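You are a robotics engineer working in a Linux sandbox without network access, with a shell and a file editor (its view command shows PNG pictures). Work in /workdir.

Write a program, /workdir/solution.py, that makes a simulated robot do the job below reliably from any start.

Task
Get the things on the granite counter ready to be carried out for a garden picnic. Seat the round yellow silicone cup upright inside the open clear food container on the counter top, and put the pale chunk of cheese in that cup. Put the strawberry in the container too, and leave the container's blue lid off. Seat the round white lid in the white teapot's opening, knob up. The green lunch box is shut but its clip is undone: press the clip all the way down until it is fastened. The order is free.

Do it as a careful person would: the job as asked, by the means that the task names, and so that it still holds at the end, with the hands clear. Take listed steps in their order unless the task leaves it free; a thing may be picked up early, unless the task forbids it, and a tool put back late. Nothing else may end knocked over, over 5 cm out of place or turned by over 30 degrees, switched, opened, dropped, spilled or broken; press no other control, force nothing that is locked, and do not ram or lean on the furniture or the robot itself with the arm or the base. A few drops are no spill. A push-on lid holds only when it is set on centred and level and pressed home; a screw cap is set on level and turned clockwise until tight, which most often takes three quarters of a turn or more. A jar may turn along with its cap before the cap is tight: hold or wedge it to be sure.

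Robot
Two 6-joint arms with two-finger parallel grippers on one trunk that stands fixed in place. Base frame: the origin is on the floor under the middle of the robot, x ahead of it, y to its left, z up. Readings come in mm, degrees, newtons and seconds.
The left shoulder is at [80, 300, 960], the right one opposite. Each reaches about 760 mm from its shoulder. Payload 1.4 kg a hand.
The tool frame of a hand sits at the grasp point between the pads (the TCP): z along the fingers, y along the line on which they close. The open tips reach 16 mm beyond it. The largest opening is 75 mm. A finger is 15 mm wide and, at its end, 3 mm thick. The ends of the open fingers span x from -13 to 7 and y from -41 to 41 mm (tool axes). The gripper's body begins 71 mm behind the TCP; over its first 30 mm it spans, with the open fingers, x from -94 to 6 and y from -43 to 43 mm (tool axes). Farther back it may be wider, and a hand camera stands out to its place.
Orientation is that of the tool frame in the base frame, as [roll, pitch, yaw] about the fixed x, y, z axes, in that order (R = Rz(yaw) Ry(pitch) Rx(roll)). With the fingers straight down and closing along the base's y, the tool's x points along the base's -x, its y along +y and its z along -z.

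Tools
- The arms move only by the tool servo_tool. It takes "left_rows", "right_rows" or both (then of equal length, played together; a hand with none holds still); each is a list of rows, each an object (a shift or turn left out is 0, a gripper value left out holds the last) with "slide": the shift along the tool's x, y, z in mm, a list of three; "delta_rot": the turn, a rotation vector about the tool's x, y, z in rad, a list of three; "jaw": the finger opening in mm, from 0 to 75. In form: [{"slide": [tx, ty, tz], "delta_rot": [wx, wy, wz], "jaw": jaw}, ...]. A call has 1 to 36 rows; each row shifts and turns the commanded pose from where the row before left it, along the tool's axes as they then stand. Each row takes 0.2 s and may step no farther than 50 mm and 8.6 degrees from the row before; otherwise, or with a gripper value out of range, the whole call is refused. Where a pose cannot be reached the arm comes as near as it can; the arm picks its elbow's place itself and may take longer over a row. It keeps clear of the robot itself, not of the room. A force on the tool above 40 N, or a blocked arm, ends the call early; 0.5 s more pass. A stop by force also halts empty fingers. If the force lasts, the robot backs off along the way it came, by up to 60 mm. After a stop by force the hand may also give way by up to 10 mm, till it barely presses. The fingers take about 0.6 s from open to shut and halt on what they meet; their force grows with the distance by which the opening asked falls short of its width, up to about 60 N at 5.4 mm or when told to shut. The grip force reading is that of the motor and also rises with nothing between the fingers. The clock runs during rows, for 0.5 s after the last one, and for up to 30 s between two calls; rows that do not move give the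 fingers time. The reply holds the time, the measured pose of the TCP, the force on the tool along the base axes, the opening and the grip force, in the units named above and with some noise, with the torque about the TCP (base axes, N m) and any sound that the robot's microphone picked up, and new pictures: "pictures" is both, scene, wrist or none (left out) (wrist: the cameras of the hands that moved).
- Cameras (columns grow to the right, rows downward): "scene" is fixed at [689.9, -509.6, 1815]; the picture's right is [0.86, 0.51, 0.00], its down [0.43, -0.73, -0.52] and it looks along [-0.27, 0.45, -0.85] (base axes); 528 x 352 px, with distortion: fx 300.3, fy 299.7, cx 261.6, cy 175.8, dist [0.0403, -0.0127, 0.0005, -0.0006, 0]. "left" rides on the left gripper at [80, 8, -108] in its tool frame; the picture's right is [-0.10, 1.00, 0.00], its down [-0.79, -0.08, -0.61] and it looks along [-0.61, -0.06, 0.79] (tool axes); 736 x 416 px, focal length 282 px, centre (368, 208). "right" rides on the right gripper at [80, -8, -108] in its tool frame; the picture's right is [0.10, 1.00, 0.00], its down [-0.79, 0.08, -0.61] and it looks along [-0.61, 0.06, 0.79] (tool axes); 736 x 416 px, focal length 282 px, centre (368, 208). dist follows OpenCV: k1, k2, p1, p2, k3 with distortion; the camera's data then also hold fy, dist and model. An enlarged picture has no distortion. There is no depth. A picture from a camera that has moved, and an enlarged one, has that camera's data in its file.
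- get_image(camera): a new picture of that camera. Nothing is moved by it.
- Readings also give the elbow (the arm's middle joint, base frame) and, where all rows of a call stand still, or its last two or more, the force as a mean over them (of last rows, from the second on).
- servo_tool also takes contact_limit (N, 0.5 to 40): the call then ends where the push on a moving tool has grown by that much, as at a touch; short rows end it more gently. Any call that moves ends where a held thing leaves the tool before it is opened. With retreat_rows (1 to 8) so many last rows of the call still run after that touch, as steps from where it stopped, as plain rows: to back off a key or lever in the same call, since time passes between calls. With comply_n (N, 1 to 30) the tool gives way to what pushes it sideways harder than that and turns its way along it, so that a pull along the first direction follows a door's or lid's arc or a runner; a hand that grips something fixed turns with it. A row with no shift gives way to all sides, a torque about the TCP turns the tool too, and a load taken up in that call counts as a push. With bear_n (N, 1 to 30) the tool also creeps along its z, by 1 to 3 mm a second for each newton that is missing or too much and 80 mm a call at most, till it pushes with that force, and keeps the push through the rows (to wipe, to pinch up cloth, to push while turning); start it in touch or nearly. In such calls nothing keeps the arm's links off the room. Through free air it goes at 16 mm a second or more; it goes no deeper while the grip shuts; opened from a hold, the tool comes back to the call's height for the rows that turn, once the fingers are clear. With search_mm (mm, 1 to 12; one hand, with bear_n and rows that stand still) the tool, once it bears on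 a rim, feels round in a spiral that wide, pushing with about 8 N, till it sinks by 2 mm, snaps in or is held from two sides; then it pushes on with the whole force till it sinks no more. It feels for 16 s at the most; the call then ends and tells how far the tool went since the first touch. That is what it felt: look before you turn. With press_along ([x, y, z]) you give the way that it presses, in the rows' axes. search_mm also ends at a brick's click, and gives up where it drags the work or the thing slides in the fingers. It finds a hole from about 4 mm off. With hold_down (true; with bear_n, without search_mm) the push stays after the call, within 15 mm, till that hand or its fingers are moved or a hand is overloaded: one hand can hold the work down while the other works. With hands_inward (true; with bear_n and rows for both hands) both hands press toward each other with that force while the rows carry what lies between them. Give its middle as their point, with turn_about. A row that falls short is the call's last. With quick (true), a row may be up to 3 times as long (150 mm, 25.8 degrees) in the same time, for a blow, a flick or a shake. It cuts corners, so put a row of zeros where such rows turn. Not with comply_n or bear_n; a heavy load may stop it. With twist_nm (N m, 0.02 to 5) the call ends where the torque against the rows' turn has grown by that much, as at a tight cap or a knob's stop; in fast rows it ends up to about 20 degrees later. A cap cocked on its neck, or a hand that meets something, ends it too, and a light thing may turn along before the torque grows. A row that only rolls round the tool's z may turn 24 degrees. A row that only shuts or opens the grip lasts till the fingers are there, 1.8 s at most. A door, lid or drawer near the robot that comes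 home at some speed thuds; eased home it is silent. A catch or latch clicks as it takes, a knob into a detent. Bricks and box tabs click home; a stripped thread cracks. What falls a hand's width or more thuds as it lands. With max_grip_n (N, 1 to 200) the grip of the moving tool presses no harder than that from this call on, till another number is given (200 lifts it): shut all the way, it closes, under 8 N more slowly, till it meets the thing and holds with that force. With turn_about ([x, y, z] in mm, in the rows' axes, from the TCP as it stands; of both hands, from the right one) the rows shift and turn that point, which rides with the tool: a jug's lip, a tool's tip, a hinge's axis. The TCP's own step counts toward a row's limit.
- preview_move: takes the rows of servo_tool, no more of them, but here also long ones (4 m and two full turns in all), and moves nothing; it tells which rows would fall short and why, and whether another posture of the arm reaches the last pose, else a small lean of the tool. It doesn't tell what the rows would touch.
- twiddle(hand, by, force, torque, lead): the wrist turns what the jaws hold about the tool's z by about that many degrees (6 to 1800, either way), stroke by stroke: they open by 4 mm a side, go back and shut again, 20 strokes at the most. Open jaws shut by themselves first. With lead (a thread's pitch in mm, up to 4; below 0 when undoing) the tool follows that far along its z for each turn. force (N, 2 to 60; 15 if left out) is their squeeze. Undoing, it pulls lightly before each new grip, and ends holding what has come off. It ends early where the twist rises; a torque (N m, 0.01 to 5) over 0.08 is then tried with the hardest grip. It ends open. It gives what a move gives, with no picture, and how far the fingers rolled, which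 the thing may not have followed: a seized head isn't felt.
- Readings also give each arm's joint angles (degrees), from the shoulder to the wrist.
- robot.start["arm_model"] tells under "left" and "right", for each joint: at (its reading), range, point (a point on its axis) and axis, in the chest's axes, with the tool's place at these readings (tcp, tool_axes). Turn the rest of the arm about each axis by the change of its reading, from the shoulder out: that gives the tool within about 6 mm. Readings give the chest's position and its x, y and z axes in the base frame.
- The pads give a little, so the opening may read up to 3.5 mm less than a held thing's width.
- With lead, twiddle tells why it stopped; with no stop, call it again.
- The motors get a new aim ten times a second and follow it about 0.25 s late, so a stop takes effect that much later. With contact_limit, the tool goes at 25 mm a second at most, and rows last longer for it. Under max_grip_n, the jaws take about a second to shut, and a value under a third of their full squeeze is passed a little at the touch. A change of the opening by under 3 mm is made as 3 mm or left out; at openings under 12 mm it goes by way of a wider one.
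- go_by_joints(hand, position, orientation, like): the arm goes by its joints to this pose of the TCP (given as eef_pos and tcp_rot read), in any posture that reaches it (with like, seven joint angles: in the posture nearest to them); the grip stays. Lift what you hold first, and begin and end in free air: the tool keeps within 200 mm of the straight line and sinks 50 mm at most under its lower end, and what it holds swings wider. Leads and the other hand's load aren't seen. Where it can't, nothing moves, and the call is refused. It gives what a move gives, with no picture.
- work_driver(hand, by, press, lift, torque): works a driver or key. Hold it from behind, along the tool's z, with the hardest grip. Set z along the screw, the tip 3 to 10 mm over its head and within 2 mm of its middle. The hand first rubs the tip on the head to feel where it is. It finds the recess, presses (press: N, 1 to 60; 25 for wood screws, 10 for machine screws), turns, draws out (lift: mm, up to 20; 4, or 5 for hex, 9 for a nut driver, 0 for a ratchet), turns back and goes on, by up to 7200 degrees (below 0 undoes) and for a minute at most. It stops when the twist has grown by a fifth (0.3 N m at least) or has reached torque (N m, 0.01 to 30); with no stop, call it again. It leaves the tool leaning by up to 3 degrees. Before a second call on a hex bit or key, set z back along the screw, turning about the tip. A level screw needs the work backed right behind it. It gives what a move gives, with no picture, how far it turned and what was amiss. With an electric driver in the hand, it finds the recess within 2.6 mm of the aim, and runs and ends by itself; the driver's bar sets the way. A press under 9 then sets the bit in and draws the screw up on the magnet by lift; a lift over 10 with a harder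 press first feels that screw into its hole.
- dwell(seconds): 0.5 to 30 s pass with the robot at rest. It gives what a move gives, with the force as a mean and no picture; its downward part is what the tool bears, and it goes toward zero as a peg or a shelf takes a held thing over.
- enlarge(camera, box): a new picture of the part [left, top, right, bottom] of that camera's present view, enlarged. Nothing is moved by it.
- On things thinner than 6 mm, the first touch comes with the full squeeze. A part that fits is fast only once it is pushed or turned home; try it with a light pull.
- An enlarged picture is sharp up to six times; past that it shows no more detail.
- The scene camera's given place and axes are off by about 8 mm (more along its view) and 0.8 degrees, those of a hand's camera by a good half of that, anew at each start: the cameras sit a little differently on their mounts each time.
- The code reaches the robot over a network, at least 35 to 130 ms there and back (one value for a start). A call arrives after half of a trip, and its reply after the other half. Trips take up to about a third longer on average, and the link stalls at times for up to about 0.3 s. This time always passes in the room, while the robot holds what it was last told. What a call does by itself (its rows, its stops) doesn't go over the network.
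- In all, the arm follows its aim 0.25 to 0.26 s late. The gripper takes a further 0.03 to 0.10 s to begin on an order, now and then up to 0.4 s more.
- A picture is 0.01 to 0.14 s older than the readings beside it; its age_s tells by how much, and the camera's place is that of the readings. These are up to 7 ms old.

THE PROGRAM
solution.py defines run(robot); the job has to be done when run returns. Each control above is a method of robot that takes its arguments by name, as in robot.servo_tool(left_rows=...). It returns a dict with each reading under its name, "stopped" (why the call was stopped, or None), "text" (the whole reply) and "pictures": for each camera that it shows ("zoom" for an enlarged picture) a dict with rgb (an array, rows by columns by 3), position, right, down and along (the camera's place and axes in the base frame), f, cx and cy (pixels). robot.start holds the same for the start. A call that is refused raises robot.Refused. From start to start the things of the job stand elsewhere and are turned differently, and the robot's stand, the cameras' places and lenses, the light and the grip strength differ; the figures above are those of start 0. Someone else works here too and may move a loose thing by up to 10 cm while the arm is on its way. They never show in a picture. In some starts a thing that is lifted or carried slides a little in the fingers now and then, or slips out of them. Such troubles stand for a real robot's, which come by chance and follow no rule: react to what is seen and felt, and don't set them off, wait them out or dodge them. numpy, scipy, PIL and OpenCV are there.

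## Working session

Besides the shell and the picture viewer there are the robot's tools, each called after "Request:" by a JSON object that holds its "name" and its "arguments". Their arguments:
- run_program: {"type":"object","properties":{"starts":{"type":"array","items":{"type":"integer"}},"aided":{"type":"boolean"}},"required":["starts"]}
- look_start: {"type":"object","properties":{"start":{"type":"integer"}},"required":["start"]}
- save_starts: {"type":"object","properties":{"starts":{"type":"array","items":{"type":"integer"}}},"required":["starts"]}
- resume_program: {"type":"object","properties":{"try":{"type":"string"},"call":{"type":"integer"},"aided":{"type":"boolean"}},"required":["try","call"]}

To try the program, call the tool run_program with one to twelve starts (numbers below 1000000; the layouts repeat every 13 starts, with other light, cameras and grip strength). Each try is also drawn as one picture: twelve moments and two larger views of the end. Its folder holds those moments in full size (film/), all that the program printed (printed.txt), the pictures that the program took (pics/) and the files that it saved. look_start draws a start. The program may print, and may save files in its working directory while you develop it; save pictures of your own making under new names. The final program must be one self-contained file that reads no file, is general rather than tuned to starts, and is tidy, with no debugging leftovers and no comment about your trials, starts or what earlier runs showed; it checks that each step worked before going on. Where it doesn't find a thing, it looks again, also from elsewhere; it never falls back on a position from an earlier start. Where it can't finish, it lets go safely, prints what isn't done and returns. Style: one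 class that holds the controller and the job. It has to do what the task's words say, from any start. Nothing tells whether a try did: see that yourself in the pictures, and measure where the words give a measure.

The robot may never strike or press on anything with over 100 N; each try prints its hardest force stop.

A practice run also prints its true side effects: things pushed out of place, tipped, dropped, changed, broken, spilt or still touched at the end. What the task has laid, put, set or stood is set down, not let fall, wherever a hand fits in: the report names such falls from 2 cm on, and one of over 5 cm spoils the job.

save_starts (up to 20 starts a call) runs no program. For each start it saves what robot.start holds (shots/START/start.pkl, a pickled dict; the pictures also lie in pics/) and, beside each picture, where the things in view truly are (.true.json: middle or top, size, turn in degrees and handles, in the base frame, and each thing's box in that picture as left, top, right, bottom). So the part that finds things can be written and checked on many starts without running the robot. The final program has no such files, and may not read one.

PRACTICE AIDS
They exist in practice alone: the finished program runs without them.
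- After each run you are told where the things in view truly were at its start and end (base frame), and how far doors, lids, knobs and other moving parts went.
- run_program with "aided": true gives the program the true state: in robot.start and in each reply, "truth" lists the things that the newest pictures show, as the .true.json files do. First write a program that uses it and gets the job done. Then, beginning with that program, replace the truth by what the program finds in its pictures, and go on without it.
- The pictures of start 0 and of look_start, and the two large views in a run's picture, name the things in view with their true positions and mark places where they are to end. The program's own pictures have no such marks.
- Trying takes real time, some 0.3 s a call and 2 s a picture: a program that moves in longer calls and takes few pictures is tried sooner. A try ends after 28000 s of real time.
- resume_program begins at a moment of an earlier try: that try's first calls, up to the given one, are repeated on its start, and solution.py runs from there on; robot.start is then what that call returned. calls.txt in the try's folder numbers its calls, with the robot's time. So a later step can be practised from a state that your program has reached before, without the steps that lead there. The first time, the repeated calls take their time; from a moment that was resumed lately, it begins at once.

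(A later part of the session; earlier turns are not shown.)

```bash
cd /workdir; sed -n 700,1130p dev/core.py
```

```text
            for slack in (5, 5, 5, 1, 1, 1):
                Hs = [[plane_to_picture(view, 0, nudge) for nudge in np.vstack([np.zeros(6), np.eye(6) * .01])]
                      for view in views]
                A = np.diag(np.tile(pull, len(views)))
                b = -np.concatenate([pull * np.r_[view.p - p, unspin(view.C @ C.T)] for view, (p, C) in zip(views, expected)])
                for i, j, u, w in ties:
                    steps = [Hs[j][0] @ np.linalg.inv(H) for H in Hs[i]] + [H @ np.linalg.inv(Hs[i][0]) for H in Hs[j][1:]]
                    miss = np.array([np.c_[mapped(H, u) - w, mapped(np.linalg.inv(H), w) - u] for H in steps])
                    miss /= 1.5 * np.sqrt(1 + (norm(miss[0])[:, None] / slack) ** 2)
                    J = (miss[1:] - miss[0]).reshape(12, -1) / .01
                    own = np.r_[6 * i:6 * i + 6, 6 * j:6 * j + 6]
                    A[np.ix_(own, own)] += J @ J.T
                    b[own] -= J @ miss[0].ravel()
                for view, nudge in zip(views, np.linalg.solve(A, b).reshape(-1, 6)):
                    view.p, view.C = view.p + nudge[:3], spin(nudge[3:]) @ view.C
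        for k, view in enumerate(views):
            view.granite = np.vstack([np.zeros((0, 2))] + [tie[2 + tie[:2].index(k)] for tie in ties if k in tie[:2]])
            view.sure = len(view.granite) >= 40
            view.doubt = np.diag([.3] * 3 + [.08] * 3) ** 2

    def arm_misfit(self, hand, errors, fixes, scale=1.0):
        """How far the camera poses that were seen lie from those of the arm's model."""
        p, R = bent_pose(hand, np.array([fix.q for fix in fixes]), errors)
        origin, C = self.mount[hand]
        pivot = np.array([500, 0, TOP])
        seen = (np.array([fix.p for fix in fixes]) - pivot) * scale + pivot
        miss = np.c_[p + R @ origin - seen, unspin(R @ C @ flip(np.array([fix.C for fix in fixes])))]
        return np.r_[np.concatenate([fix.weight @ m for fix, m in zip(fixes, miss)]), errors / ARM_SPREAD]

    @staticmethod
    def weighed(view, roughness):
        doubt = view.doubt + np.diag([roughness] * 3 + [roughness / 4] * 3) ** 2
        return SimpleNamespace(q=view.q, p=view.p, C=view.C, doubt=view.doubt,
                               weight=np.linalg.inv(np.linalg.cholesky(doubt)))

    def map_counter(self, views):
        """From the survey's views: the granite's map, the arms' errors and the counter's front edge."""
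        self.knit(views)
        views = [view for view in views if view.sure]
        for hand in SIDE:
            self.fixes[hand] = [self.weighed(view, .7) for view in views if view.hand == hand]
            if len(self.fixes[hand]) < 2:
                raise Trouble('the counter top was not recognised')
        n = len(ARM_SPREAD)
        x = optimize.least_squares(
            lambda x: np.r_[self.arm_misfit('left', x[:n], self.fixes['left'], 1 + x[-1] / 100),
                            self.arm_misfit('right', x[n:-1], self.fixes['right'], 1 + x[-1] / 100), x[-1] / .5],
            np.zeros(2 * n + 1)).x
        self.errors = {'left': x[:n], 'right': x[n:-1]}
        for item in views + self.fixes['left'] + self.fixes['right']:
            item.p = item.p + (item.p - [500, 0, TOP]) * x[-1] / 100
        maps = [self.speckle(view) for view in views]
        agree, count = 0, 1e-6
        for i, (pattern, weight) in enumerate(maps):
            self.add_to_map(pattern, weight)
            for other, other_weight in maps[:i]:
                agree = agree + (pattern * other * weight * other_weight).sum(0)
                count = count + (weight * other_weight).sum(0)
        agree = agree / (count + 1)
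        self.edge = FINE[0, 2] + FINE[0, 0] * np.argmin(np.cumsum(agree[:240] - np.percentile(agree[:300], 80) / 2))
        for view in views:
            self.add_cues(view)
        return views

    def add_to_map(self, pattern, weight):
        weight = np.minimum(weight, .5) ** 2
        self.texture = (self.texture * self.cover + pattern * weight) / (self.cover + weight + 1e-9)
        self.cover = self.cover + weight

    def register(self, view):
        """Fix a view's pose against the granite's map."""
        p0, C0 = view.p, view.C
        cover = self.cover * (FINE[0, 0] * np.arange(FINE_SIZE[0]) + FINE[0, 2] > self.edge)
        for rise in (0, -8, 8, -16):
            view.p, view.C = p0 + rise * UP, C0
            for search, least in ((45, 10), (12, 15), (5, 20)):
                pair = self.match(self.speckle(view), (self.texture, cover), search, 400)
                if pair is None or len(pair[0]) < least:
                    break
                view.granite = mapped(plane_to_picture(view), pair[0])
                view.p, view.C = p0, C0
                fit = optimize.least_squares(
                    lambda x: np.r_[(mapped(np.linalg.inv(plane_to_picture(view, 0, x)), view.granite) - pair[1]).ravel() / .6,
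                                    x[:3] / 5, x[3:] / 1.5], np.zeros(6), loss='soft_l1')
                view.p, view.C = p0 + fit.x[:3], spin(fit.x[3:]) @ C0
            else:
                if norm(fit.x[:3]) < 30 and norm(fit.x[3:]) < 6:
                    view.doubt, view.sure = 2 * np.linalg.inv(fit.jac.T @ fit.jac), True
                    return
        view.p, view.C = p0, C0

    def look(self, hand):
        """Take a picture, and learn from it where the hand truly is; if that is far off, it may still be settling."""
        for again in (False, True):
            view = self.view_of(hand, self.snap(hand))
            expected = view.p
            if view.p[2] > TOP + 25:
                self.register(view)
            if again or norm(view.p - expected) < 4:
                break
            self.play(hand, [{}] * 6)
        if view.sure:
            fixes = self.fixes[hand][-24:] + [self.weighed(view, .1)]
            self.errors[hand] = optimize.least_squares(lambda x: self.arm_misfit(hand, x, fixes), self.errors[hand]).x
            self.fixes[hand].append(self.weighed(view, .7))
        self.add_cues(view)
        return view

    # -------------------------------------------------------- finding the things

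    def add_cues(self, view):
        """Colour cues against the granite's own colour, and where each thing's colour shows."""
        if view.sure:
            self.white[view.hand] = np.median(sample(np.log(blur(view.rgb, 4) + 8), view.granite[None, :3000])[0], 0)
        level = np.log(blur(view.rgb, .7) + 8) - self.white[view.hand]
        r, g, b = np.moveaxis(np.exp(level), 2, 0)
        warm, gold, light = level[..., 0] - level[..., 1], level[..., 1] - level[..., 2], level.mean(2)
        pale, cool = gold - 1.15 * warm, -warm - gold
        if view.sure:
            cool = cool - self.light_on_granite(view, cool)
        view.cues = {'cool': cool / .15, 'pale': ramp(pale, -.3, .25) * 2.75 - 1.25 * ramp(pale, .4, .7),
                     'yellow': (r + g - 2 * b) / .9, 'red': warm / .7,
                     'green': (2.15 * g - b - 1.15 * r) / .55}
        coloured = cv2.morphologyEx(((abs(pale) > .13) | (cool > .45)).astype(np.uint8), cv2.MORPH_OPEN, np.ones((2, 2)))
        leafy = ((warm < -.08) & (gold > .2)).astype(np.uint8)
        view.clear = {cue: view.free for cue in view.cues}
        for cue, other in (('cool', coloured), ('red', leafy)):
            view.clear[cue] = view.free * (1 - cv2.dilate(other, np.ones((3, 3))))
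        grey = ramp(cool, .03, .13) * (1 - coloured)
        view.shows = {
            'box': ramp(-warm, .03, .12) * ramp(gold, .15, .35),
            'cup': ramp(gold, .55, .85) * ramp(-abs(warm - .2), -.4, -.25),
            'berry': ramp(warm, .2, .45) * ramp(warm - gold, .1, .3),
            'cheese': ramp(pale, .08, .16) * ramp(-pale, -.5, -.38) * ramp(warm, -.14, -.08),
            'teapot': grey * ramp(light, -.4, 0), 'lid': grey * ramp(light, 0, .2), 'container': grey}

    @staticmethod
    def light_on_granite(view, tint):
        """The smooth part of a tint that comes from the light, judged at the spots known to be granite."""
        H = plane_to_picture(view)
        spots, values = mapped(np.linalg.inv(H), view.granite), sample(blur(tint, 3), view.granite[None])[0]
        low, high = np.percentile(spots, (2, 98), axis=0)

        def terms(places):
            x, y = np.moveaxis((np.clip(places, low, high) - (low + high) / 2) / 200, -1, 0)
            return np.stack([np.ones_like(x), x, y, x * x, x * y, y * y], -1)

        A, weight = terms(spots), np.ones(len(spots))
        for _ in range(8):
            field = np.linalg.solve((A.T * weight) @ A + .3 * np.eye(6), (A.T * weight) @ values)
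            miss = values - A @ field
            weight = 1 / (1 + (miss / np.where(miss > 0, .02, .05)) ** 2)
        return cv2.warpPerspective((terms(CELLS) @ field).astype(np.float32), H @ COARSE, tint.shape[::-1],
                                   borderMode=cv2.BORDER_REPLICATE)

    def evidence(self, views, name, heights):
        """A map of how much of a thing's colour the views show at these heights."""
        total, count = 0, .5
        for view in views:
            for height in heights:
                flat, grain = self.flatten(view, blur(view.shows[name], 1.2), COARSE, COARSE_SIZE, height)
                total, count = total + flat * (grain < 14) / len(heights), count + (grain < 14) / len(heights)
        return (total / count).astype(np.float32)

    def likely_places(self, views, name, near=None, within=130):
        """The places, best first, where a blob of the thing's colour and size stands."""
        thing = THINGS[name]
        x, y = CELLS[..., 0], CELLS[..., 1]
        r = np.hypot(*np.mgrid[-38:39, -38:39]) * COARSE[0, 0]
        disc, ring = r <= thing.radius, abs(r - 1.5 * thing.radius - 12) < 10
        score = cv2.filter2D(self.evidence(views, name, thing.heights), -1, disc / disc.sum() - .7 * ring / ring.sum())
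        allowed = x > self.edge + thing.radius / 2
        if near is not None:
            allowed &= np.hypot(x - near[0], y - near[1]) < within
        for other, at in self.at.items():
            if other != name and near is None:
                allowed &= np.hypot(x - at[0], y - at[1]) > .7 * (THINGS[other].radius + thing.radius)
        peaks = allowed & (score > .08) & (score == ndimage.maximum_filter(score, 9))
        return np.c_[x[peaks], y[peaks]][np.argsort(-score[peaks])[:3]]

    @staticmethod
    def contour(view, points, most):
        """Spots along a hull's outline, each as a blend of two of its points, with their outward normals."""
        u = project(view, points)
        i = cv2.convexHull(u.astype(np.float32), returnPoints=False)[:, 0]
        j = np.roll(i, -1)
        side = u[j] - u[i]
        length = norm(side) + 1e-9
        start = np.r_[0, np.cumsum(length)]
        s = np.linspace(0, start[-1], int(np.clip(start[-1] / 3, 16, most)), endpoint=False)
        k = np.searchsorted(start, s, 'right') - 1
        part = ((s - start[k]) / length[k])[:, None]
        return lambda p: p[i[k]] * (1 - part) + p[j[k]] * part, side[k, ::-1] * [1, -1] / length[k, None]

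    def scan(self, views, name, place):
        """The pose near a rough place at which a thing's outline meets the strongest edges."""
        thing = THINGS[name]
        step = 2 + thing.radius / 15
        shifts = np.c_[np.mgrid[-6:7, -6:7].reshape(2, -1).T * step, np.zeros(169)]
        scores = np.zeros((len(thing.yaws), len(shifts)))
        for view in views:
            depth = (np.r_[place, TOP] - view.p) @ view.C[:, 2]
            if depth < thing.radius:
                continue
            across = max(1.5, step * view.K[0, 0] / depth)
            cue = blur(view.cues[thing.cue], across / 2)
            for score, yaw in zip(scores, thing.yaws):
                points = placed(thing.hull, standing(*place, yaw))
                spots, normal = self.contour(view, points, 48)
                u = project(view, spots(points) + shifts[:, None])
                inner, outer = u - across * normal, u + across * normal
                clear = np.minimum(*(sample(view.clear[thing.cue], w) for w in (inner, outer))) > 250
                score += (np.clip(sample(cue, inner) - sample(cue, outer), -.3, .7) * clear).mean(1)
        k, i = np.unravel_index(scores.argmax(), scores.shape)
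        return standing(*place + shifts[i, :2], thing.yaws[k])

    def hidden(self, view, name, spots):
        """Which spots of a thing lie behind other things."""
        way = view.p - spots
        rays = spots[:, None] + (way / norm(way)[:, None])[:, None] * np.arange(3, min(norm(way).min(), 180), 2)[:, None]
        return self.room(rays, (name, 'counter')).min(1, initial=1) < 0

    def outline(self, view, name, points, search):
        """Seek the edges of a thing's outline in a view, up to so many mm from where its hull's points put them."""
        cue = THINGS[name].cue
        depth = (points - view.p) @ view.C[:, 2]
        if depth.min() < 15:
            return None
        spots, normal = self.contour(view, points, 120)
        on = project(view, spots(points))
        reach = np.clip(np.ceil(search * view.K[0, 0] / depth.mean()), 2, 60)
        t = np.arange(-reach - 2, reach + 2.01, .5)
        probes = on[:, None] + normal[:, None] * t[:, None]
        windows = np.lib.stride_tricks.sliding_window_view
        clear = windows(sample(view.clear[cue], probes) > 250, 9, 1).all(2)
        clear &= ~self.hidden(view, name, spots(points))[:, None]
        drop = windows(sample(view.cues[cue], probes), 9, 1) @ (np.array([.3, .6, 1, .8, 0, -.8, -1, -.6, -.3]) / 2.7) * clear
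        t = t[4:-4]
        best = np.clip((drop * (1 - .3 * (t / reach) ** 2)).argmax(1), 1, len(t) - 2)
        a, b, c = (drop[np.arange(len(on)), best + d] for d in (-1, 0, 1))
        offset = t[best] + .25 * np.clip((c - a) / np.maximum(2 * b - a - c, 1e-6), -1, 1)
        weight = np.minimum(b / .6, 1) * (b >= np.maximum(a, c)) * (b > .2)
        return SimpleNamespace(view=view, spots=spots, normal=normal, edge=on + normal * offset[:, None],
                               weight=weight, open=clear[:, len(t) // 2],
                               near=abs(offset) < 1 + 1.2 * view.K[0, 0] / depth.mean())

    def fit(self, views, name, shape, count, searches):
        """Fit a thing's hull shape(x), whose `count` values scatter by 1 about 0, to its outlines.

        Gives x, the share of the outline that is borne out, and how much of it shows.
        """
        x = np.zeros(count)
        for search in searches + (3,):
            lines = [line for line in (self.outline(view, name, shape(x), search) for view in views)
                     if line and line.open.sum() > 3]
            if not lines:
                return x, 0.0, 0.0

            def misfit(y):
                points = shape(y)
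                return np.concatenate([
                    ((project(n.view, n.spots(points)) - n.edge) * n.normal).sum(1) * n.weight for n in lines] + [y])

            x = optimize.least_squares(misfit, x, loss='cauchy', f_scale=max(.7, search / 4), max_nfev=12).x
        support = sum((n.weight * n.near * n.open).sum() for n in lines) / sum(n.open.sum() for n in lines)
        return x, support, sum(n.open.mean() for n in lines)

    def refine(self, views, name, at, searches=(8, 4), rise=0, tilt=0):
        """A thing's pose near `at`, with so much freedom to rise and tilt, and how well its outline bears that out."""
        thing = THINGS[name]
        spread = np.array([30, 30, rise, tilt, tilt, 30 * thing.core.any()])
        loose = np.diag(spread)[spread > 0]
        x, support, shown = self.fit(views, name, lambda x: placed(thing.hull, at + x @ loose), len(loose), searches)
        return at + x @ loose, support * (shown > .3)

    def find(self, views, name, near=None):
        """Where a thing stands, or None, and how well its outline bears that out."""
        rise = 0 if any(view.sure for view in views) else 10
        tries = [self.refine(views, name, near, rise=rise)] if near is not None else []
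        if not tries or tries[0][1] < .55:
            for place in self.likely_places(views, name, near):
                at, support = self.refine(views, name, self.scan(views, name, place), (10, 5), rise)
                if near is None:
                    shares = [self.filled(view, name, at) for view in views if (at[:3] - view.p) @ view.C[:, 2] > 30]
                    tries.append((at, support * ramp(np.median([share for share in shares if share] or 0), .1, .4)))
                elif norm(at[:2] - near[:2]) > 8:
                    at[5] = near[5] + ((at[5] - near[5] + 90) % 180 - 90) * THINGS[name].core.any()
                    tries.append((at, support - .1))
        return max(tries, key=lambda fit: fit[1], default=(None, 0.0))

    def leaning_cup(self, views, at):
        """The pose near `at` that fits the cup best if it may lean any way."""
        starts = [at + np.r_[turn(2, heading)[:2, :2] @ [0, 5], 10, turn(2, heading)[:2, :2] @ [25, 0], 0] for heading in range(0, 360, 45)]
        return max((self.refine(views, 'cup', start, rise=6, tilt=10) for start in [at] + starts), key=lambda fit: fit[1])

    @staticmethod
    def filled(view, name, at):
        """The share of a thing's silhouette that shows its colour."""
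        area = np.zeros_like(view.free)
        cv2.fillConvexPoly(area, cv2.convexHull(project(view, placed(THINGS[name].hull, at)).astype(np.int32)), 255)
        return view.shows[name][(area & view.free) > 0].sum() / (np.count_nonzero(area & view.free) + 20)

    def teapot_yaw(self, views, at):
        """The heading of the teapot's handle."""
        yaws = np.arange(0, 360, 3.0)
        points = THINGS['teapot'].extras[:, :3] @ flip(turn(2, yaws)) + at[:3]
        total, count = 0, 1e-6
        for view in views:
            free = view.free.copy()
            cv2.fillConvexPoly(free, cv2.convexHull(project(view, placed(THINGS['teapot'].hull, at)).astype(np.int32)), 0)
            u = project(view, points)
            seen = sample(free, u) > 250
            total, count = total + (sample(view.shows['teapot'], u) - .4) * seen, count + seen
        turned = (yaws - self.at['teapot'][5] + 180) % 360 - 180 if 'teapot' in self.at else 0
        return yaws[np.argmax((total / (count + 1)).sum(1) - np.minimum((turned / 25) ** 2, 4))]

    def survey(self):
        """Raise the hands, learn the cameras' seats, map the counter and find everything on it."""
        views = []
        for hand in SIDE:
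            p, _ = self.reading(hand)
            self.line(hand, np.array([300, p[1], 1010]), aimed(0, 5))
            self.swing(hand, self.mirrored(hand, PARK))
        for hand in SIDE:
            self.swing(hand, self.mirrored(hand, SURVEY[0]))
            shots = []
            for opening in (75, 36):
                self.jaws(hand, opening)
                shots.append((self.snap(hand), self.gap(hand)))
            self.calibrate(hand, shots)
            views.append(self.view_of(hand, shots[-1][0]))
            for posture in SURVEY[1:]:
                self.swing(hand, self.mirrored(hand, posture), jaw=12)
                views.append(self.view_of(hand, self.snap(hand)))
            self.swing(hand, self.mirrored(hand, PARK))
        views = self.map_counter(views)
        for name in THINGS:
            at, support = self.find(views, name)
            if support > .3:
                self.note(name, at, views)

    def within(self, name, host):
        """Whether a thing's middle is over the hollow of another."""
        if name == host or name not in self.at or host not in self.at:
            return False
        thing, at = THINGS[host], self.at[host]
        offset = abs((self.at[name][:2] - at[:2]) @ turn(2, at[5])[:2, :2]) - thing.core
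        return norm(offset.clip(0)) < {'container': 18, 'cup': 12, 'teapot': 55}.get(host, 0)

    @contextmanager
    def without(self, name):
        """Plan as if a thing had left its place with all that is in it."""
        everything = self.at
        self.at = {other: at for other, at in everything.items() if other != name and not self.within(other, name)}
        yield
        self.at = everything

    def outermost(self, name):
        return 'container' if self.within(name, 'container') else name

    def note(self, name, at, views=()):
        """Take down where a thing is now; what is in the container has gone along with it."""
        if name == 'container':
            for other in [other for other in ('berry', 'cup', 'cheese') if self.within(other, name)]:
                spun = (at[5] - self.at[name][5] + 90) % 180 - 90
                self.at[other][:3] = at[:3] + turn(2, spun) @ (self.at[other][:3] - self.at[name][:3])
                self.at[other][5] += spun
        if name == 'teapot' and views and (name not in self.at or norm(at[:2] - self.at[name][:2]) > 8):
            at[5] = self.teapot_yaw(views, at)
        self.at[name] = at
        self.doubted.discard(name)

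    def views_of(self, target, distance, steep):
        """More and more views of a spot, each from another side."""
        views, used = [], []
        for _ in range(3):
            hand, p, R, heading = self.vantage(target, distance, steep, used)
            self.go(hand, p, R)
            views.append(self.look(hand))
            used.append(heading)
            yield views

    def locate(self, name):
        """Find a thing anew: near where it was, from more and more sides, then all over the counter."""
        if name in self.at:
            near = standing(*self.at[name][[0, 1, 5]])
            for views in self.views_of(near[:3] + 25 * UP, 260, 55):
                at, support = self.find(views, name, near)
                self.debug('locate', name, at, support)
                if support > .5:
                    return self.note(name, at, views)
            del self.at[name]
        views = []
        for hand in SIDE:
            self.park(OTHER[hand])
            for posture in SURVEY:
                self.travel(hand, self.mirrored(hand, posture))
                views.append(self.look(hand))
        at, support = self.find(views, name)
        if support < .3:
            raise Trouble(f'the {name} was not found')
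        self.note(name, at, views)

    # ------------------------------------------------------ taking and putting

    def turnings(self, name, at, step=10):
        """The poses that a thing at `at` may be taken to have: any yaw, if it is round."""
        yaws = [at[5]] if THINGS[name].core.any() else range(0, 360, step)
        return np.array([np.r_[at[:5], yaw] for yaw in yaws])

    def goals(self, name, count):
        """Poses at which a thing may be let go where the job wants it, and what speaks against each."""
        how = HANDLING[name]
        u = self.chance.uniform(-1, 1, (count, 6))
        local = np.mean(how.spots, 1) + np.ptp(how.spots, axis=1) * u[:, :3] / 2
        if name == 'berry':
            local[:, 0] = np.sign(local[:, 0]) * 16 + .6 * local[:, 0]
        poses = np.c_[placed(local, self.at[how.host]), u[:, 3:] * [how.lean, how.lean, 180]]
        poses[:, 2] += poses[:, 2] - placed(THINGS[name].hull, poses)[..., 2].min(1)
        cost = (local[:, 2] - how.spots[2][0]) / (4 if name == 'cup' else 10) + (u[:, 3:5] ** 2).sum(1) * how.lean / 15
        if how.host == 'container':
            cost += self.own_risk(name, poses)
        if name == 'cup' and 'berry' in self.at:
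            cost += 3 * np.exp((42 - norm(poses[:, :2] - self.at['berry'][:2])) / 3)
        if name == 'berry':
            cost += self.crowding(poses)
        return poses[cost < cost.min() + 6], cost[cost < cost.min() + 6]

    def crowding(self, berries):
        """How hard the berry, at each of these poses, makes it to get the cup in beside it."""
        if 'cup' not in self.at or self.within('cup', 'container'):
```

```bash
cd /workdir; sed -n 1130,1583p dev/core.py
```

```text
        if 'cup' not in self.at or self.within('cup', 'container'):
            return 0
        how = HANDLING['cup']
        cups, cost = self.goals('cup', 700)
        cost += np.min([self.stances(hand, 'cup', how.pinch, cups, how.narrow).risk.min(1) for hand in SIDE], 0).clip(0, 20)
        return (cost - cost.min() + 3 * np.exp((42 - norm(berries[:, None, :2] - cups[:, :2])) / 3)).min(1)

    def free_spots(self, name, yaws=(-180, 180), count=150):
        """Poses on the front part of the counter at which there is room for a thing."""
        low = [self.edge + THINGS[name].radius + 22, -400, TOP + 2, 0, 0, yaws[0]]
        poses = self.chance.uniform(low, [self.edge + 200, 400, TOP + 2, 0, 0, yaws[1]], (count, 6))
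        return poses[self.room(placed(THINGS[name].rough, poses), (name, 'counter')).min(1) > 25]

    def plan(self, name, goals, cost, sliding=False):
        """The least risky hand and pinch to take a thing to one of these goals."""
        how, takes, plans = HANDLING[name], self.turnings(name, self.at[name]), []
        stages = [takes[0] + (goals - takes[0]) * part for part in (.25, .5, .75)] if sliding else []
        for hand in SIDE:
            take = self.stances(hand, name, how.pinch, takes, how.wide).risk
            with self.without(name):
                put = self.stances(hand, name, how.pinch, goals, how.narrow).risk + np.reshape(cost, (-1, 1))
                for poses in stages:
                    put += self.stances(hand, name, how.pinch, poses, 0).risk / 2 + self.own_risk(name, poses)[:, None]
            risk = take.min(0) + put.min(0)
            k = risk.argmin()
            plans.append(SimpleNamespace(risk=risk[k], hand=hand, pinch=k, yaw=takes[take[:, k].argmin(), 5],
                                         goal=goals[put[:, k].argmin()]))
        return min(plans, key=lambda plan: plan.risk)

    def relay(self, name, goals, cost):
        """The risk of taking a thing to its goal in two legs, and the spot on the counter between them."""
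        how, spots = HANDLING[name], self.free_spots(name)
        poses = np.vstack([self.turnings(name, spot, 20) for spot in spots])
        first, second = [], []
        for hand in SIDE:
            take = self.stances(hand, name, how.pinch, self.turnings(name, self.at[name]), how.wide).risk.min(0)
            put = (self.stances(hand, name, how.pinch, goals, how.narrow).risk + cost[:, None]).min(0)
            there = self.stances(hand, name, how.pinch, poses, how.wide).risk.reshape(len(spots), -1, len(put)).min(1)
            first.append((take + there).min(1))
            second.append((there + put).min(1))
        risk = np.min(first, 0) + np.min(second, 0) + norm(spots[:, :2] - self.at[name][:2]) / 400
        return risk.min(), spots[risk.argmin()]

    def confirm(self, hand, name, at, trust):
        """The pose of a thing about to be gripped, as the hand's camera shows it; a shift under `trust` is followed."""
        view = self.look(hand)
        seen, support = self.find([view], name, at)
        self.debug('take', name, seen, support, at, view)
        if support > .4 and norm(seen[:2] - at[:2]) < trust:
            return seen
        if support > .5 and view.sure and norm(seen[:2] - at[:2]) < 12:
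            return seen
        hidden = self.hidden(view, name, placed(THINGS[name].rough, at)).mean() > .4
        if support > .5 and view.sure or not hidden and self.filled(view, name, at) < .3:
            raise Trouble(f'the {name} is not where it was')
        return at

    def grip(self, name, plan):
        """Go for a thing, watching it all the way, and shut the fingers on it."""
        how, hand, k = HANDLING[name], plan.hand, plan.pinch
        at = np.r_[self.at[name][:5], plan.yaw]
        width = how.pinch.width[k]

        def grasp():
            return placed(how.pinch.p[k], at)[0], axes_of(at) @ how.pinch.R[k]

        self.go(hand, *self.hover(hand, *grasp(), 70), width + how.wide)
        for trust in (12, 6):
            if self.sighted(hand):
                at = self.confirm(hand, name, at, trust)
            self.reach(hand, *self.nodded(hand, *grasp(), 28), 2.5)
        if self.mend(hand, grasp()[0], 1.5, 5) > 10:
            raise Trouble(f'something is in the way of the {name}')
        if self.sighted(hand):
            at = self.confirm(hand, name, at, 6)
            self.mend(hand, grasp()[0], 2.5, 5)
        p, R = self.pose(hand)
        self.jaws(hand, 0, max_grip_n=how.squeeze)
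        place = (at[:3] - p) @ R
        place[1] = -how.pinch.p[k] @ how.pinch.R[k][:, 1]
        self.held = SimpleNamespace(name=name, hand=hand, place=place, axes=R.T @ axes_of(at), width=width,
                                    out=how.pinch.out[k] @ how.pinch.R[k], down=-UP @ R * [1, 0, 1])
        self.debug('shut', name)
        if not self.feels_held():
            self.held = None
            self.jaws(hand, width + how.wide)
            raise Trouble(f'the fingers missed the {name}')

    def feels_held(self):
        return max(self.held.width - 10, .6) < self.gap(self.held.hand) < self.held.width + 10

    def held_at(self):
        p, R = self.pose(self.held.hand)
        return pose_of(p + R @ self.held.place, R @ self.held.axes)

    def take(self, name, plan):
        """Grip a thing and lift it."""
        self.grip(name, plan)
        hand, at = plan.hand, self.at.pop(name)
        self.lift(hand, (66 if at[2] - TOP > 1 else 36) * UP)
        if not self.sighted(hand):
            self.line(hand, *self.hover(hand, *self.pose(hand), 35))
        self.check_hold(self.look(hand))

    def check_hold(self, view):
        """Make sure that the thing is still in the fingers, and see whether it has slid or turned in them."""
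        held, thing = self.held, THINGS[self.held.name]
        if not self.feels_held():
            raise Trouble(f'the {held.name} slipped out of the fingers')
        if view is None:
            return
        p, R = self.pose(held.hand)
        across = np.array([.83, 0, .56])
        slip = held.down / norm(held.down) if held.down @ across > .6 else across
        ways = np.array([[*3 * slip, 0, 0, 0, 0], [0, 0, 0, 0, 4, 0, 0], [0, 0, 0, 0, 0, 0, .1], [*2 * turn(1, 90) @ slip, 0, 0, 0, 0],
                         [0, 1, 0, 0, 0, 0, 0], [0, 0, 0, 2, 0, 0, 0], [0, 0, 0, 0, 0, 2, 0]])
        ways = ways[{'berry': [0], 'cheese': [0, 1], 'cup': [0, 1, 2], 'lid': [0, 1, 3, 4, 5, 6]}[held.name]]

        def hold(change):
            S, pads = spin(change[3:6]), np.array([0, 0, 8])
            return pads + S @ (held.place - pads) + change[:3], S @ held.axes

        def hull(change):
            place, axes = hold(change)
            return (thing.hull @ axes.T + place) * [1, 1 - change[6], 1] @ R.T + p

        fits = []
        for slid in (0, 3, 6):
            x, support, shown = self.fit([view], held.name, lambda x: hull(x @ ways + slid * ways[0]), len(ways), (8, 4))
            fits.append((support * (shown > .45) - .02 * slid, x @ ways + slid * ways[0]))
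        support, change = max(fits, key=lambda fit: fit[0])
        was = self.held_at(); print('   hold', np.round(change, 2))  #dev
        if support > .4:
            held.place, held.axes = hold(change)
        self.debug('in hand', held.name, self.held_at(), support, was, view)

    def put(self, goals, cost, host=None, checked=False):
        """Set the held thing down at the best of these goals; tells False if their host has to be found anew first."""
        held, hand, how = self.held, self.held.hand, HANDLING[self.held.name]
        pinch = SimpleNamespace(p=-(held.place @ held.axes)[None], R=held.axes.T[None], out=(held.out @ held.axes)[None],
                                width=np.array([self.gap(hand)]))
        risk = self.stances(hand, held.name, pinch, goals, how.narrow).risk[:, 0] + cost
        if risk.min() > 25:
            raise Trouble(f'there is no room to set the {held.name} down')
        goal = goals[risk.argmin()].copy()
        anchor = host and self.outermost(host)
        base = self.at.get(anchor)
        over = self.at[host][2] + how.over - goal[2] if host else 30
        easing = host == 'teapot'
        print('   put risk', risk.min(), host and (goal[:3] - base[:3]) @ axes_of(base))  #dev

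        def stance(height):
            R = axes_of(goal) @ held.axes.T
            return self.nodded(hand, goal[:3] - R @ held.place, R, height)

        def back_off():
            self.lift(hand, (stance(over + 5)[0] - self.pose(hand)[0]) * UP)
            return False

        self.go(hand, *self.hover(hand, *stance(over), 15))
        for first, height in ((True, over), (False, over), (False, .45 * over)):
            if not first:
                self.reach(hand, *stance(height), 2.5)
            view = self.look(hand) if self.sighted(hand) else None
            self.check_hold(view)
            seen, support = self.find([view], anchor, base) if view and host else (base, 0)
            self.debug('host', anchor or held.name, seen, support, base, view)
            shift = norm(seen[:2] - base[:2]) + abs(seen[5] - base[5]) if support > .4 else np.inf
            if shift < (12 if first or view and view.sure else 6):
                if shift > 4 or not view.sure:
                    goal[:3], base = seen[:3] + turn(2, seen[5] - base[5]) @ (goal[:3] - base[:3]), seen
            elif host and first and not checked or support > .5 and view.sure:
                return back_off()
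        self.reach(hand, *stance(height), 2)
        if self.mend(hand, stance(10 * easing)[0], 1.2, 5) > 12 and host or easing and not self.ease_in(hand, goal[2]):
            return back_off()
        self.debug('down', held.name, self.held_at(), 0, goal)
        self.release(self.at[host][2] + how.rest - TOP if host else 0)
        return True

    def ease_in(self, hand, level):
        """Circle the lid under the soft arm's light push till its plug drops in; tells False if nothing bears it."""
        angle = np.arange(0, 961, 20)
        size = np.interp(angle, (0, 240, 780, 960), (0, 1, 1, 0))
        for along, across, down in ((4.5, 8.5, 30), (7.5, 12, 3)):
            p, R = self.reading(hand)
            circling = np.c_[along * size * np.cos(np.radians(angle)), across * size * np.sin(np.radians(angle)), 0 * size - down]
            way = np.vstack([np.linspace([0, 0, 0], circling[0], 9), circling])
            self.follow(hand, p + way @ turn(2, self.posture(hand)[0]).T, [R] * len(way))
            sunk = level - self.held_at()[2]
            print('   sunk', sunk)  #dev
            if sunk > -1.5:
                break
        return sunk < 12

    def release(self, height):
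        """Open the fingers and draw them off the thing, which then rests at this height."""
        held, hand, at = self.held, self.held.hand, self.held_at()
        R = self.pose(hand)[1]
        self.held = None
        self.note(held.name, standing(*at[[0, 1, 5]], height))
        self.play(hand, [{'jaw': min(self.gap(hand) + HANDLING[held.name].narrow, 75)}, {}, {}, {}])
        self.lift(hand, 22 * R @ held.out)
        self.lift(hand, 40 * UP)

    def slide_container(self, goals, cost):
        """Pinch the container's wall and lead it, barely off the counter, to the best of these goals."""
        plan = self.plan('container', goals, cost, sliding=True)
        print('slide', plan)  #dev
        if plan.risk > 25:
            raise Trouble('there is no room to move the container')
        self.grip('container', plan)
        R = axes_of(plan.goal) @ self.held.axes.T
        self.line(plan.hand, plan.goal[:3] - R @ self.held.place, R, 7)
        self.mend(plan.hand, plan.goal[:3] - R @ self.held.place, 4, 5)
        self.release(0)
        self.locate('container')

    def recover(self):
        """After trouble: set down what is still in the fingers, and get the hands up."""
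        for _ in range(2):
            try:
                if self.held and self.held.name == 'container':
                    self.release(0)
                elif self.held and self.feels_held():
                    spots = self.free_spots(self.held.name, count=6000)
                    self.put(spots, norm(spots[:, :2] - self.held_at()[:2]) / 100)
                elif self.held:
                    self.at[self.held.name], self.held = standing(*self.held_at()[[0, 1, 5]]), None
                for hand in SIDE:
                    self.lift(hand, (TOP + 90 - self.pose(hand)[0][2]) * UP)
                return
            except (Trouble, self.robot.Refused):
                pass
        if self.held:
            self.release(0)

    # ------------------------------------------------------------ the loose things

    def arrived(self, name):
        """Look whether a thing is as the job wants it."""
        how = HANDLING[name]
        if name == 'lid':
            return self.lid_seated()
        for views in self.views_of(self.at[how.host][:3] + 25 * UP, 190, 62):
            at, support = self.find(views, 'container', self.at['container'])
            self.debug('check', 'container', at, support)
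            if support > .5:
                self.note('container', at)
            if name == 'cheese':
                at = np.r_[self.at['cup'][:3] + how.rest * UP, 0, 0, self.at[name][5]]
                self.debug('check', name, at, 0, None, views[-1])
                if self.filled(views[-1], name, at) > .45:
                    self.note(name, at)
                    return True
                continue
            at, support = self.find(views, name, standing(*self.at[name][[0, 1, 5]], how.rest))
            self.debug('check', name, at, support, None, views[-1])
            if name == 'cup' and at is not None and support < .85:
                free, better = self.leaning_cup(views, at)
                self.debug('check free', name, free, better)
                if norm(free[3:5]) > 10 and better > support + .15:
                    at, support = free, better
            if support > .65 - .05 * len(views) or name == 'berry' and support > .3 and self.filled(views[-1], name, at) > .5:
                self.note(name, at)
                if not self.within(name, 'container'):
                    at[2] = TOP
                    return False
                return not at[3:5].any() and (name != 'berry' or self.crowding(at[None]) < 20)
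        return False

    def lid_seated(self):
        """Look from two or three sides whether the lid lies level and deep in the teapot's opening."""
        pot = self.at['teapot']
        seat = np.r_[pot[:3] + HANDLING['lid'].rest * UP, 0, 0, 0]
        for views in self.views_of(seat[:3] + 10 * UP, 200, 20):
            seen, support = self.refine(views[-1:], 'teapot', pot, rise=5)
            self.debug('check', 'teapot', seen, support)
            if support > .35:
                views[-1].p = views[-1].p + pot[:3] - seen[:3]
            if len(views) > 1:
                at, support = self.refine(views, 'lid', seat, (6, 4), rise=3, tilt=5)
                self.debug('check', 'lid', at, support, seat, views[-1])
                if support > .4 and abs(at[2] - seat[2]) < 3.5 and norm(at[3:5]) < len(views):
                    self.note('lid', seat)
                    return True
        if support > .4 and at[2] > seat[2] - 4:
            self.note('lid', at)
        return False

    def draw_container_near(self):
        """Where the container stands too far off to reach into, slide it nearer."""
        at = self.at['container'].copy()

        def span(poses):
            return np.min([norm(poses[..., :2] - shoulder[:2]) for shoulder in SHOULDER.values()], 0)

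        if span(at) > 640:
            spots = self.free_spots('container', (at[5] - 25, at[5] + 25), 600)
            self.home = at if self.home is None else self.home
            self.slide_container(spots, ((span(spots) - 500).clip(0) / 40) ** 2 + norm(spots[:, :2] - at[:2]) / 60)

    def return_container(self):
        """Slide the container back, if it was drawn near."""
        if self.home is None:
            return
        if 'container' in self.doubted:
            self.locate('container')

        def astray():
            off = (self.at['container'] - self.home)[[0, 1, 5]]
            return norm(off[:2]) > 35 or abs((off[2] + 90) % 180 - 90) > 20

        if astray():
            u = self.chance.uniform(-1, 1, (100, 6)) * [15, 15, 0, 0, 0, 10]
            self.home[5] += 180 * round((self.at['container'][5] - self.home[5]) / 180)
            self.slide_container(self.home + u + [0, 0, 2, 0, 0, 0], norm(u) / 20)
        if astray():
            raise Trouble('the container did not follow')

    def bring(self, name):
        """One go at getting a thing to where the job wants it."""
        host = HANDLING[name].host
        if host in self.doubted or host not in self.at:
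            self.locate(host)
        if name in self.doubted and name in self.at and norm(self.at[name][:2] - self.at[host][:2]) < 110 and self.arrived(name):
            return
        if name in self.doubted or name not in self.at:
            self.locate(name)
        if self.outermost(host) == 'container':
            self.draw_container_near()
        goals = self.goals(name, 2500 if name == 'cup' else 1000)
        plan = self.plan(name, *goals)
        print(name, plan)  #dev
        if plan.risk > 5:
            risk, spot = self.relay(name, *goals)
            print('relay', risk, spot)  #dev
            if risk + 2 < plan.risk:
                self.take(name, self.plan(name, self.turnings(name, spot), 0))
                self.put(self.turnings(name, spot), 0)
                plan = self.plan(name, *goals)
                print(name, plan)  #dev
        if plan.risk > 30:
            raise Trouble(f'the {name} cannot be reached')
        self.take(name, plan)
        for checked in (False, True, True):
            if self.put(*self.goals(name, 6000), host, checked):
                break
            self.locate(self.outermost(host))
        else:
            raise Trouble(f'the {host} keeps moving')
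        if not self.arrived(name):
            raise Trouble(f'the {name} did not stay where it was put')

    # ---------------------------------------------------------------- the clip

    def clip_way(self, R):
        """The tool's places that lead the lower finger from over the open clip into the corner of its thumb tab."""
        x, y, _, _, _, yaw = self.at['box']
        angles, lifts = np.array([[0, 0, 0, 12, 24, 36, 48, 60, 72, 80, 83], [62, 30, 14, 14, 14, 14, 15, 15, 15, 13, 11]])
        tips = np.einsum('nij,nj->ni', turn(1, -angles), np.c_[np.full(11, -22.5), np.zeros(11), lifts]) + [-71.6, 0, 54]
        finger = np.array([3, -np.sign(R[2, 1]) * 37.7, 15.5])
        return tips @ turn(2, yaw % 180 - 90).T + [x, y, TOP] - R @ finger, finger

    def clip_stance(self):
        """The hand and its axes for the clip: one finger presses the tab, the other keeps the box from tipping."""
        choices = []
        for hand in SIDE:
            for side in (1, -1):
                R = aimed(self.at['box'][5] % 180 - 90, 38, 90 * side) @ turn(1, -14.5)
                way = self.clip_way(R)[0]
                axes = np.tile(R, (len(way), 1, 1))
                room = np.minimum(*self.clearance(hand, way, axes, 73, ('box',))).min()
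                q, slack = self.slack(hand, way, axes)
                choices.append((min(slack.min(), 20) + min(room, 20) - abs(q[0, 5] - self.posture(hand)[5]) / 50, hand, R))
        return max(choices, key=lambda choice: choice[0])[1:]

    def fasten_clip(self):
        """One go at the clip: lead its tab down, then press, harder each time, and listen for the click."""
        if self.clicks:
            return
        if 'box' in self.doubted or 'box' not in self.at:
            self.locate('box')
        hand, R = self.clip_stance()
        self.jaws(hand, 73, max_grip_n=200)
        self.go(hand, *self.raised(hand, self.clip_way(R)[0][1], R, 25, 10))
        at, support = self.find([self.look(hand)], 'box', self.at['box'])
        self.debug('clip', 'box', at, support)
        if support < .4 or norm(at[:2] - self.at['box'][:2]) > 15:
            raise Trouble('the box is not where it was')
        self.note('box', at)
        way, finger = self.clip_way(R)
        self.line(hand, way[1], R)
        self.follow(hand, *self.order_for(hand, way[2:-2], np.tile(R, (len(way) - 4, 1, 1))))
        for p in way[-2:]:
            self.line(hand, p, R)
        for _ in range(2):
            if not self.clicks and norm(self.pose(hand)[0] - way[-1]) < 14:
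                self.press(hand, finger, turn(2, at[5] % 180 - 90) @ [.26 + 2.2 / self.firmness, 0, -1], self.firmness)
                print('   press', self.firmness, self.pose(hand)[0] - way[-1], self.clicks)  #dev
                self.firmness = min(self.firmness + 7.5, 50)
        self.line(hand, self.pose(hand)[0] + [-12, 0, 45], R)
        self.play(hand, [{}] * 2)
        if not self.clicks:
            raise Trouble('it did not click')

    def press(self, hand, point, direction, force):
        """Push with a force at a point of the tool for a moment, by asking the soft joints to go beyond it and back."""
        q = self.posture(hand)
        p, R = links(hand, q + np.vstack([np.zeros(6), np.eye(6) * .1]))[4:]
        spots = p + R @ point
        strain = np.degrees((spots[1:] - spots[0]) @ direction / np.radians(100) / STIFFNESS)
        forces = np.r_[np.linspace(0, 23, 7), 23, min(force, 40), force, force, min(force, 36), np.linspace(23, 0, 7)]
        with suppress(Trouble):
            self.play(hand, self.rows(*links(hand, q + np.outer(forces, strain))[4:]), quick=True)

    # ----------------------------------------------------------------- the job

    def insist(self, things, step, goes):
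        """Try a step till it works; gives what was wrong the last time if it never does."""
        for _ in range(goes):
            try:
                return step()
            except (Trouble, self.robot.Refused) as trouble:
                reason = str(trouble)
            print('TROUBLE', reason)  #dev
            self.recover()
            self.doubted.update(things)
        return reason

    def do_job(self):
        try:
            self.survey()
        except (Trouble, self.robot.Refused) as trouble:
            print(f'Nothing is done: {trouble}.')
            return
        self.mark('surveyed'); print({k: a[[0, 1, 5]] for k, a in self.at.items()})
        undone = {}
        for name in ('lid', 'berry', 'cup', 'cheese'):
            host = HANDLING[name].host
            undone[f'the {name} is not in the {host}'] = self.insist((name, host), lambda: self.bring(name), 6)
            self.mark(name)
        undone['the container is not back in its place'] = self.insist(('container',), self.return_container, 3)
        self.clicks = 0
        undone['the clip is not fastened'] = self.insist(('box',), self.fasten_clip, 4)
        for hand in SIDE:
            undone[f'the {hand} hand is not clear'] = self.insist((), lambda: self.park(hand), 2)
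        for what, why in undone.items():
            if why:
                print(f'Not done: {what} ({why}).')


def run(robot):
    Picnic(robot).do_job()
```

```bash
cd /workdir; ls runs | tail -40 | tr '\n' ' '; echo; cat runs/059_start47/printed.txt | head -40; cat runs/058_start47/printed.txt | head -40; cat dev/lab.py; cat dev/full_wrapper.py; cat solution.py
```

```text
044_start3 045_start5 046_start5 047_start3 047_start4 047_start5 048_start3 049_start3 050_start1 050_start12 050_start4 050_start6 051_start10 051_start11 051_start7 051_start8 052_start26 052_start28 052_start29 052_start31 052_start33 052_start35 052_start36 052_start38 053_start33 054_start31 055_start31 056_start38 057_start40 057_start41 057_start42 057_start43 057_start44 057_start45 057_start47 057_start50 057_start51 057_start64 058_start47 059_start47 
{'name': 'strawberry', 'centre': [426.0, 133.0, 928.0], 'size': [29.0, 29.0, 33.0], 'yaw': 108.0, 'tilt': 23, 'foot_top_z': [906.0, 951.0]}
(116, 416, [426.0, 133.0, 928.0], [29.0, 29.0, 33.0], 108.0, 23)
27 26.9/0.9 (108, 417, [427.0, 133.0, 928.0], [29.0, 29.0, 33.0], 108.0, 23)
27 26.9/0.3 (107, 417, [427.0, 133.0, 928.0], [29.0, 29.0, 33.0], 108.0, 23)
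26.5 26.2/1.2 (103, 419, [427.0, 133.0, 928.0], [29.0, 29.0, 33.0], 108.0, 23)
26.5 26.6/1.6 (105, 419, [427.0, 133.0, 928.0], [29.0, 29.0, 33.0], 108.0, 23)
26.5 26.6/0.6 (103, 418, [427.0, 132.0, 928.0], [29.0, 29.0, 33.0], 108.0, 23)
26 26.2/2.3 (103, 418, [427.0, 132.0, 928.0], [29.0, 29.0, 33.0], 108.0, 23)
26 26.2/2.0 (103, 418, [427.0, 132.0, 928.0], [29.0, 29.0, 33.0], 108.0, 23)
25.5 25.9/3.1 (102, 419, [427.0, 132.0, 928.0], [29.0, 29.0, 33.0], 108.0, 23)
200 31 30.8/0.0 30.8/0.1 30.8/0.1 30.8/0.1 30.8/0.0
200 29 28.7/0.0 28.7/0.0 28.7/0.1 28.7/0.1 28.7/0.0
200 28 27.6/0.0 27.6/0.1 28.0/0.1 28.0/0.1 28.0/0.1
200 27 26.9/0.0 26.9/0.8 26.9/0.6 27.3/0.4 27.3/0.5
200 26.5 26.6/1.5 26.6/1.1 26.6/0.1 26.6/0.0 26.6/0.1
1.5 31 31.8/0.1 31.8/0.1 31.8/0.1 31.8/0.1 31.8/0.0
1.5 29 29.7/0.0 28.7/0.2 28.7/0.0 28.7/0.1 28.7/0.1
1.5 28 28.7/0.1 28.7/0.1 26.6/0.1 28.7/0.0 28.7/0.1
1.5 27 26.6/0.1 25.5/0.1 25.5/0.1 26.6/0.0 26.6/0.0
1.5 26.5 25.5/0.0 25.5/0.1 26.6/0.0 25.5/0.1 25.5/0.1
1.5 26 26.6/0.1 25.5/0.1 25.5/0.0 25.5/0.0 25.5/0.0
1.5 25.5 25.5/0.0 23.8/0.0 25.5/0.1 25.5/0.1 23.8/0.0
import pickle,time
from core import *
np.set_printoptions(suppress=True,precision=1,linewidth=190)
class Rec:
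    def __init__(s,robot): s.robot=robot; s.start=robot.start; s.Refused=robot.Refused; s.n=0; s.log=[]
    def __getattr__(s,name):
        def f(**kw):
            s.n+=1; r=getattr(s.robot,name)(**kw); s.log.append((s.n,name,kw,{k:v for k,v in r.items() if k!='pictures'})); return r
        return f
class Lab(Picnic):
    def __init__(s,robot,state=None):
        super().__init__(Rec(robot)); s.views=[]
        if state:
            d=pickle.load(open(state,"rb")); s.robot.n=d.pop('n'); s.__dict__.update(d)
            s.at={k:(standing(*a) if len(a)==3 else a) for k,a in s.at.items()}; s.__dict__.pop('load',0); s.__dict__.pop('base',0)
    def mark(s,name):
        d={k:v for k,v in s.__dict__.items() if k not in('robot','views','reply')}; d['n']=s.robot.n
        pickle.dump(d,open(name+'.pkl','wb')); print('mark',name,'call',s.robot.n)
    def look(s,hand):
        p0,R0=s.pose(hand); v=super().look(hand); p,R=s.pose(hand); s.keepview(v)
        print(f' [{s.robot.n}] look',hand,v.sure and len(v.granite),'moved',p-p0,'at',p,'tilt',int(np.degrees(np.arccos(-R[2,2]))))
        return v
    def keepview(s,v):
        d=dict(v.__dict__); [d.pop(k,None) for k in('cues','shows','grey','clear')]
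        d.update(n=s.robot.n,poses={h:s.pose(h) for h in SIDE},gaps={h:s.gap(h) for h in SIDE},at={k:a.copy() for k,a in s.at.items()},white=s.white.get(v.hand),held=s.held and dict(s.held.__dict__))
        s.views.append(d)
    def zoom(s,v,X,rad):
        u=project(v,np.array(X,float)); H,W=v.rgb.shape[:2]; r=v.K[0,0]*rad/((X-v.p)@v.C[:,2])
        box=[int(max(0,u[0]-r*W/H)),int(max(0,u[1]-r)),int(min(W,u[0]+r*W/H)),int(min(H,u[1]+r))]
        try: P=s.robot.enlarge(camera=v.hand,box=box)['pictures']['zoom']
        except Exception as e: print('zoom',box,e); return
        pr,Rr=s.reading(v.hand); pt,Rt=s.pose(v.hand)
        z=SimpleNamespace(hand=v.hand,rgb=P['rgb'],p=v.p,C=v.C,K=np.array([[P['f'],0,P['cx']-.5],[0,P['f'],P['cy']-.5],[0,0,1]]),zoom=True,raw={k:P[k] for k in P if k!='rgb'})
        s.keepview(z); return z
    def tell(s,hand,tag='',want=None):
        r=s.reply; p,R=s.pose(hand)
        print(f' [{s.robot.n}] {tag} p',p,'' if want is None else f'err {p-want[0]} {unspin(R@want[1].T)}','F',np.array(r[hand+'_force']),'gap',r[hand+'_finger_gap'],r[hand+'_gripper_force'],r['stopped'] or '',[l for l in r['text'].split('\n') if any(w in l for w in('ound','click','thud','reach'))] or '')
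    def truth(s,*names):
        for a in s.robot.log[-1][3].get('truth',[]):
            if a['name'] in names: print('   truth',a['name'],a['centre'],a.get('yaw',''),a.get('tilt',''),a.get('now',''))
    def say(s,hand,tag,start):
        r=s.robot.get_image(camera=hand) if 'truth' in s.robot.start else {}
        print('  ',tag,s.pose(hand)[0]-start,np.array(s.reply[hand+'_force']),s.gap(hand),s.reply[hand+'_gripper_force'],s.clicks,[(a['now'] if 'now' in a else (a['centre'][0],a['tilt'])) for a in r.get('truth',[]) if a['name'] in('lunch box clip','lunch box')])
    def debug(s,tag,name,at=None,support=None,was=None,view=None):
        if was is None: was=s.at.get(name)
        if tag=='down' and 'truth' in s.robot.start: s.keepview(s.view_of(s.held.hand,s.snap(s.held.hand)))
        T=[a for a in s.robot.log[-1][3].get('truth',[]) if a['name']==NAME[name]]
        r=s.reply; mid=None if at is None else placed(np.array([0,0,THINGS[name].hull[:,2].max()/2 if name!='lid' else 20]),at)[0]
        print(f'   {tag} {name}',*(() if at is None else (mid,at[3:],'d',(at-was)[:3] if was is not None else '',f'sup {support or 0:.2f}')),*(() if view is None or at is None else (f'fill {s.filled(view,name,at):.2f}',)),*(('gap',s.gap(s.held.hand),r[s.held.hand+'_gripper_force']) if s.held else ()),*(('TRUE',np.array(T[0]['centre']),T[0]['yaw'],T[0]['tilt']) if T else ()))
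    def play(s,hand,rows,**kw):
        try: ok=super().play(hand,rows,**kw)
        except Trouble: print(f' [{s.robot.n}] !!',s.reply['stopped'],np.array(s.reply[hand+'_force'])); raise
        ex=[l[:140] for l in s.reply['text'].split('\n') if not any(l.startswith(w) for w in ('t:','left','right','chest','stops so','taken'))]
        if ex or not ok: print(f' [{s.robot.n}] !!',s.reply['stopped'],ex,np.array(s.reply[hand+'_force']))
        return ok
    def survey(s):
        if not s.at: super().survey()
    def done(s): pickle.dump((s.views,s.robot.log),open('log.pkl','wb'))
def gaze(cam,target,roll=0,hand='left'):
    d=np.array(target,float)-cam; az=np.degrees(np.arctan2(d[1],d[0])); t=np.degrees(np.arctan2(norm(d[:2]),-d[2]))
    R=aimed(az,t)@turn(2,roll)@turn(1,38-12); return np.array(cam)-R@[80,8*SIDE[hand],-108],R
NAME={'box':'lunch box','cup':'muffin cup','berry':'strawberry','cheese':'parmesan chunk','teapot':'teapot','lid':'teapot lid','container':'food container'}
import sys
sys.path.insert(0,'/workdir/dev')
from lab import *
def run(robot):
    out=sys.stdout; sys.stdout=open('log.txt','w',buffering=1)
    c=Lab(robot); t=time.process_time()
    try: c.do_job()
    except BaseException:
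        import traceback; traceback.print_exc(file=sys.stdout); raise
    finally:
        c.done(); print('END calls',c.robot.n,'cpu',int(time.process_time()-t)); sys.stdout.close(); sys.stdout=out
        print(''.join(l for l in open('log.txt') if l.startswith(('TROUBLE','Not','END')))[:600])
import numpy as np,cv2
def run(robot):
    ims=[]
    def j(v,n=3,**k):
        r=robot.servo_tool(right_rows=[{'jaw':v}]+[{}]*n,**k); 
        return f"{r['right_finger_gap']:.1f}/{r['right_gripper_force']:.1f}"+''.join(l for l in r['text'].split('\n') if l.startswith('heard'))
    def size(full=False):
        r=robot.enlarge(camera='right',box=[288,105,448,195]); im=r['pictures']['zoom']['rgb']; ims.append(im)
        f=np.log(im+8.); m=(f[...,0]-f[...,1]>.6); t=[t for t in r['truth'] if t['name']=='strawberry'][0]
        cols=np.flatnonzero(m.sum(0)>3); return t if full else (int(np.ptp(cols)),int(cols.mean()),t['centre'],t.get('size'),t['yaw'],t['tilt'])
    print(size(True)); j(36,max_grip_n=200); print(size())
    for t in (27,27,26.5,26.5,26.5,26,26,25.5):
        a=j(t); j(36,1); print(t,a,size())
    cv2.imwrite('z.png',np.vstack([np.hstack([cv2.resize(i,(368,208)) for i in ims[k:k+3]]) for k in (1,4,7)])[...,::-1])
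    j(45)
```

```bash
cd /workdir; for r in runs/039* runs/040*; do echo == $r; ls $r | tr '\n' ' '; done; cat dev/feel.py
```

```text
== runs/039_start1
calls.txt film film.png log.pkl pics printed.txt solution.py == runs/040_start12
berry.pkl calls.txt cheese.pkl cup.pkl film film.png lid.pkl log.pkl pics printed.txt solution.py surveyed.pkl == runs/040_start2
berry.pkl calls.txt cheese.pkl cup.pkl film film.png lid.pkl log.pkl pics printed.txt solution.py surveyed.pkl == runs/040_start3
berry.pkl calls.txt cheese.pkl cup.pkl film film.png lid.pkl log.pkl pics printed.txt solution.py surveyed.pkl == runs/040_start5
berry.pkl calls.txt cheese.pkl cup.pkl film film.png lid.pkl log.pkl pics printed.txt solution.py surveyed.pkl import pickle,sys
for run in sys.argv[1:]:
    V,L=pickle.load(open(f'/workdir/runs/{run}/log.pkl','rb')); s=''; last=0
    for n,name,kw,r in L:
        if kw.get('max_grip_n')==200:
            h='left' if 'left_rows' in kw else 'right'
            if n!=last+1: s+=f'\n{run[4:]} [{n}] '
            last=n; s+=f"{kw[h+'_rows'][2]['jaw']}>{r[h+'_finger_gap']}:{r[h+'_gripper_force']} "
    print(s[1:])
```

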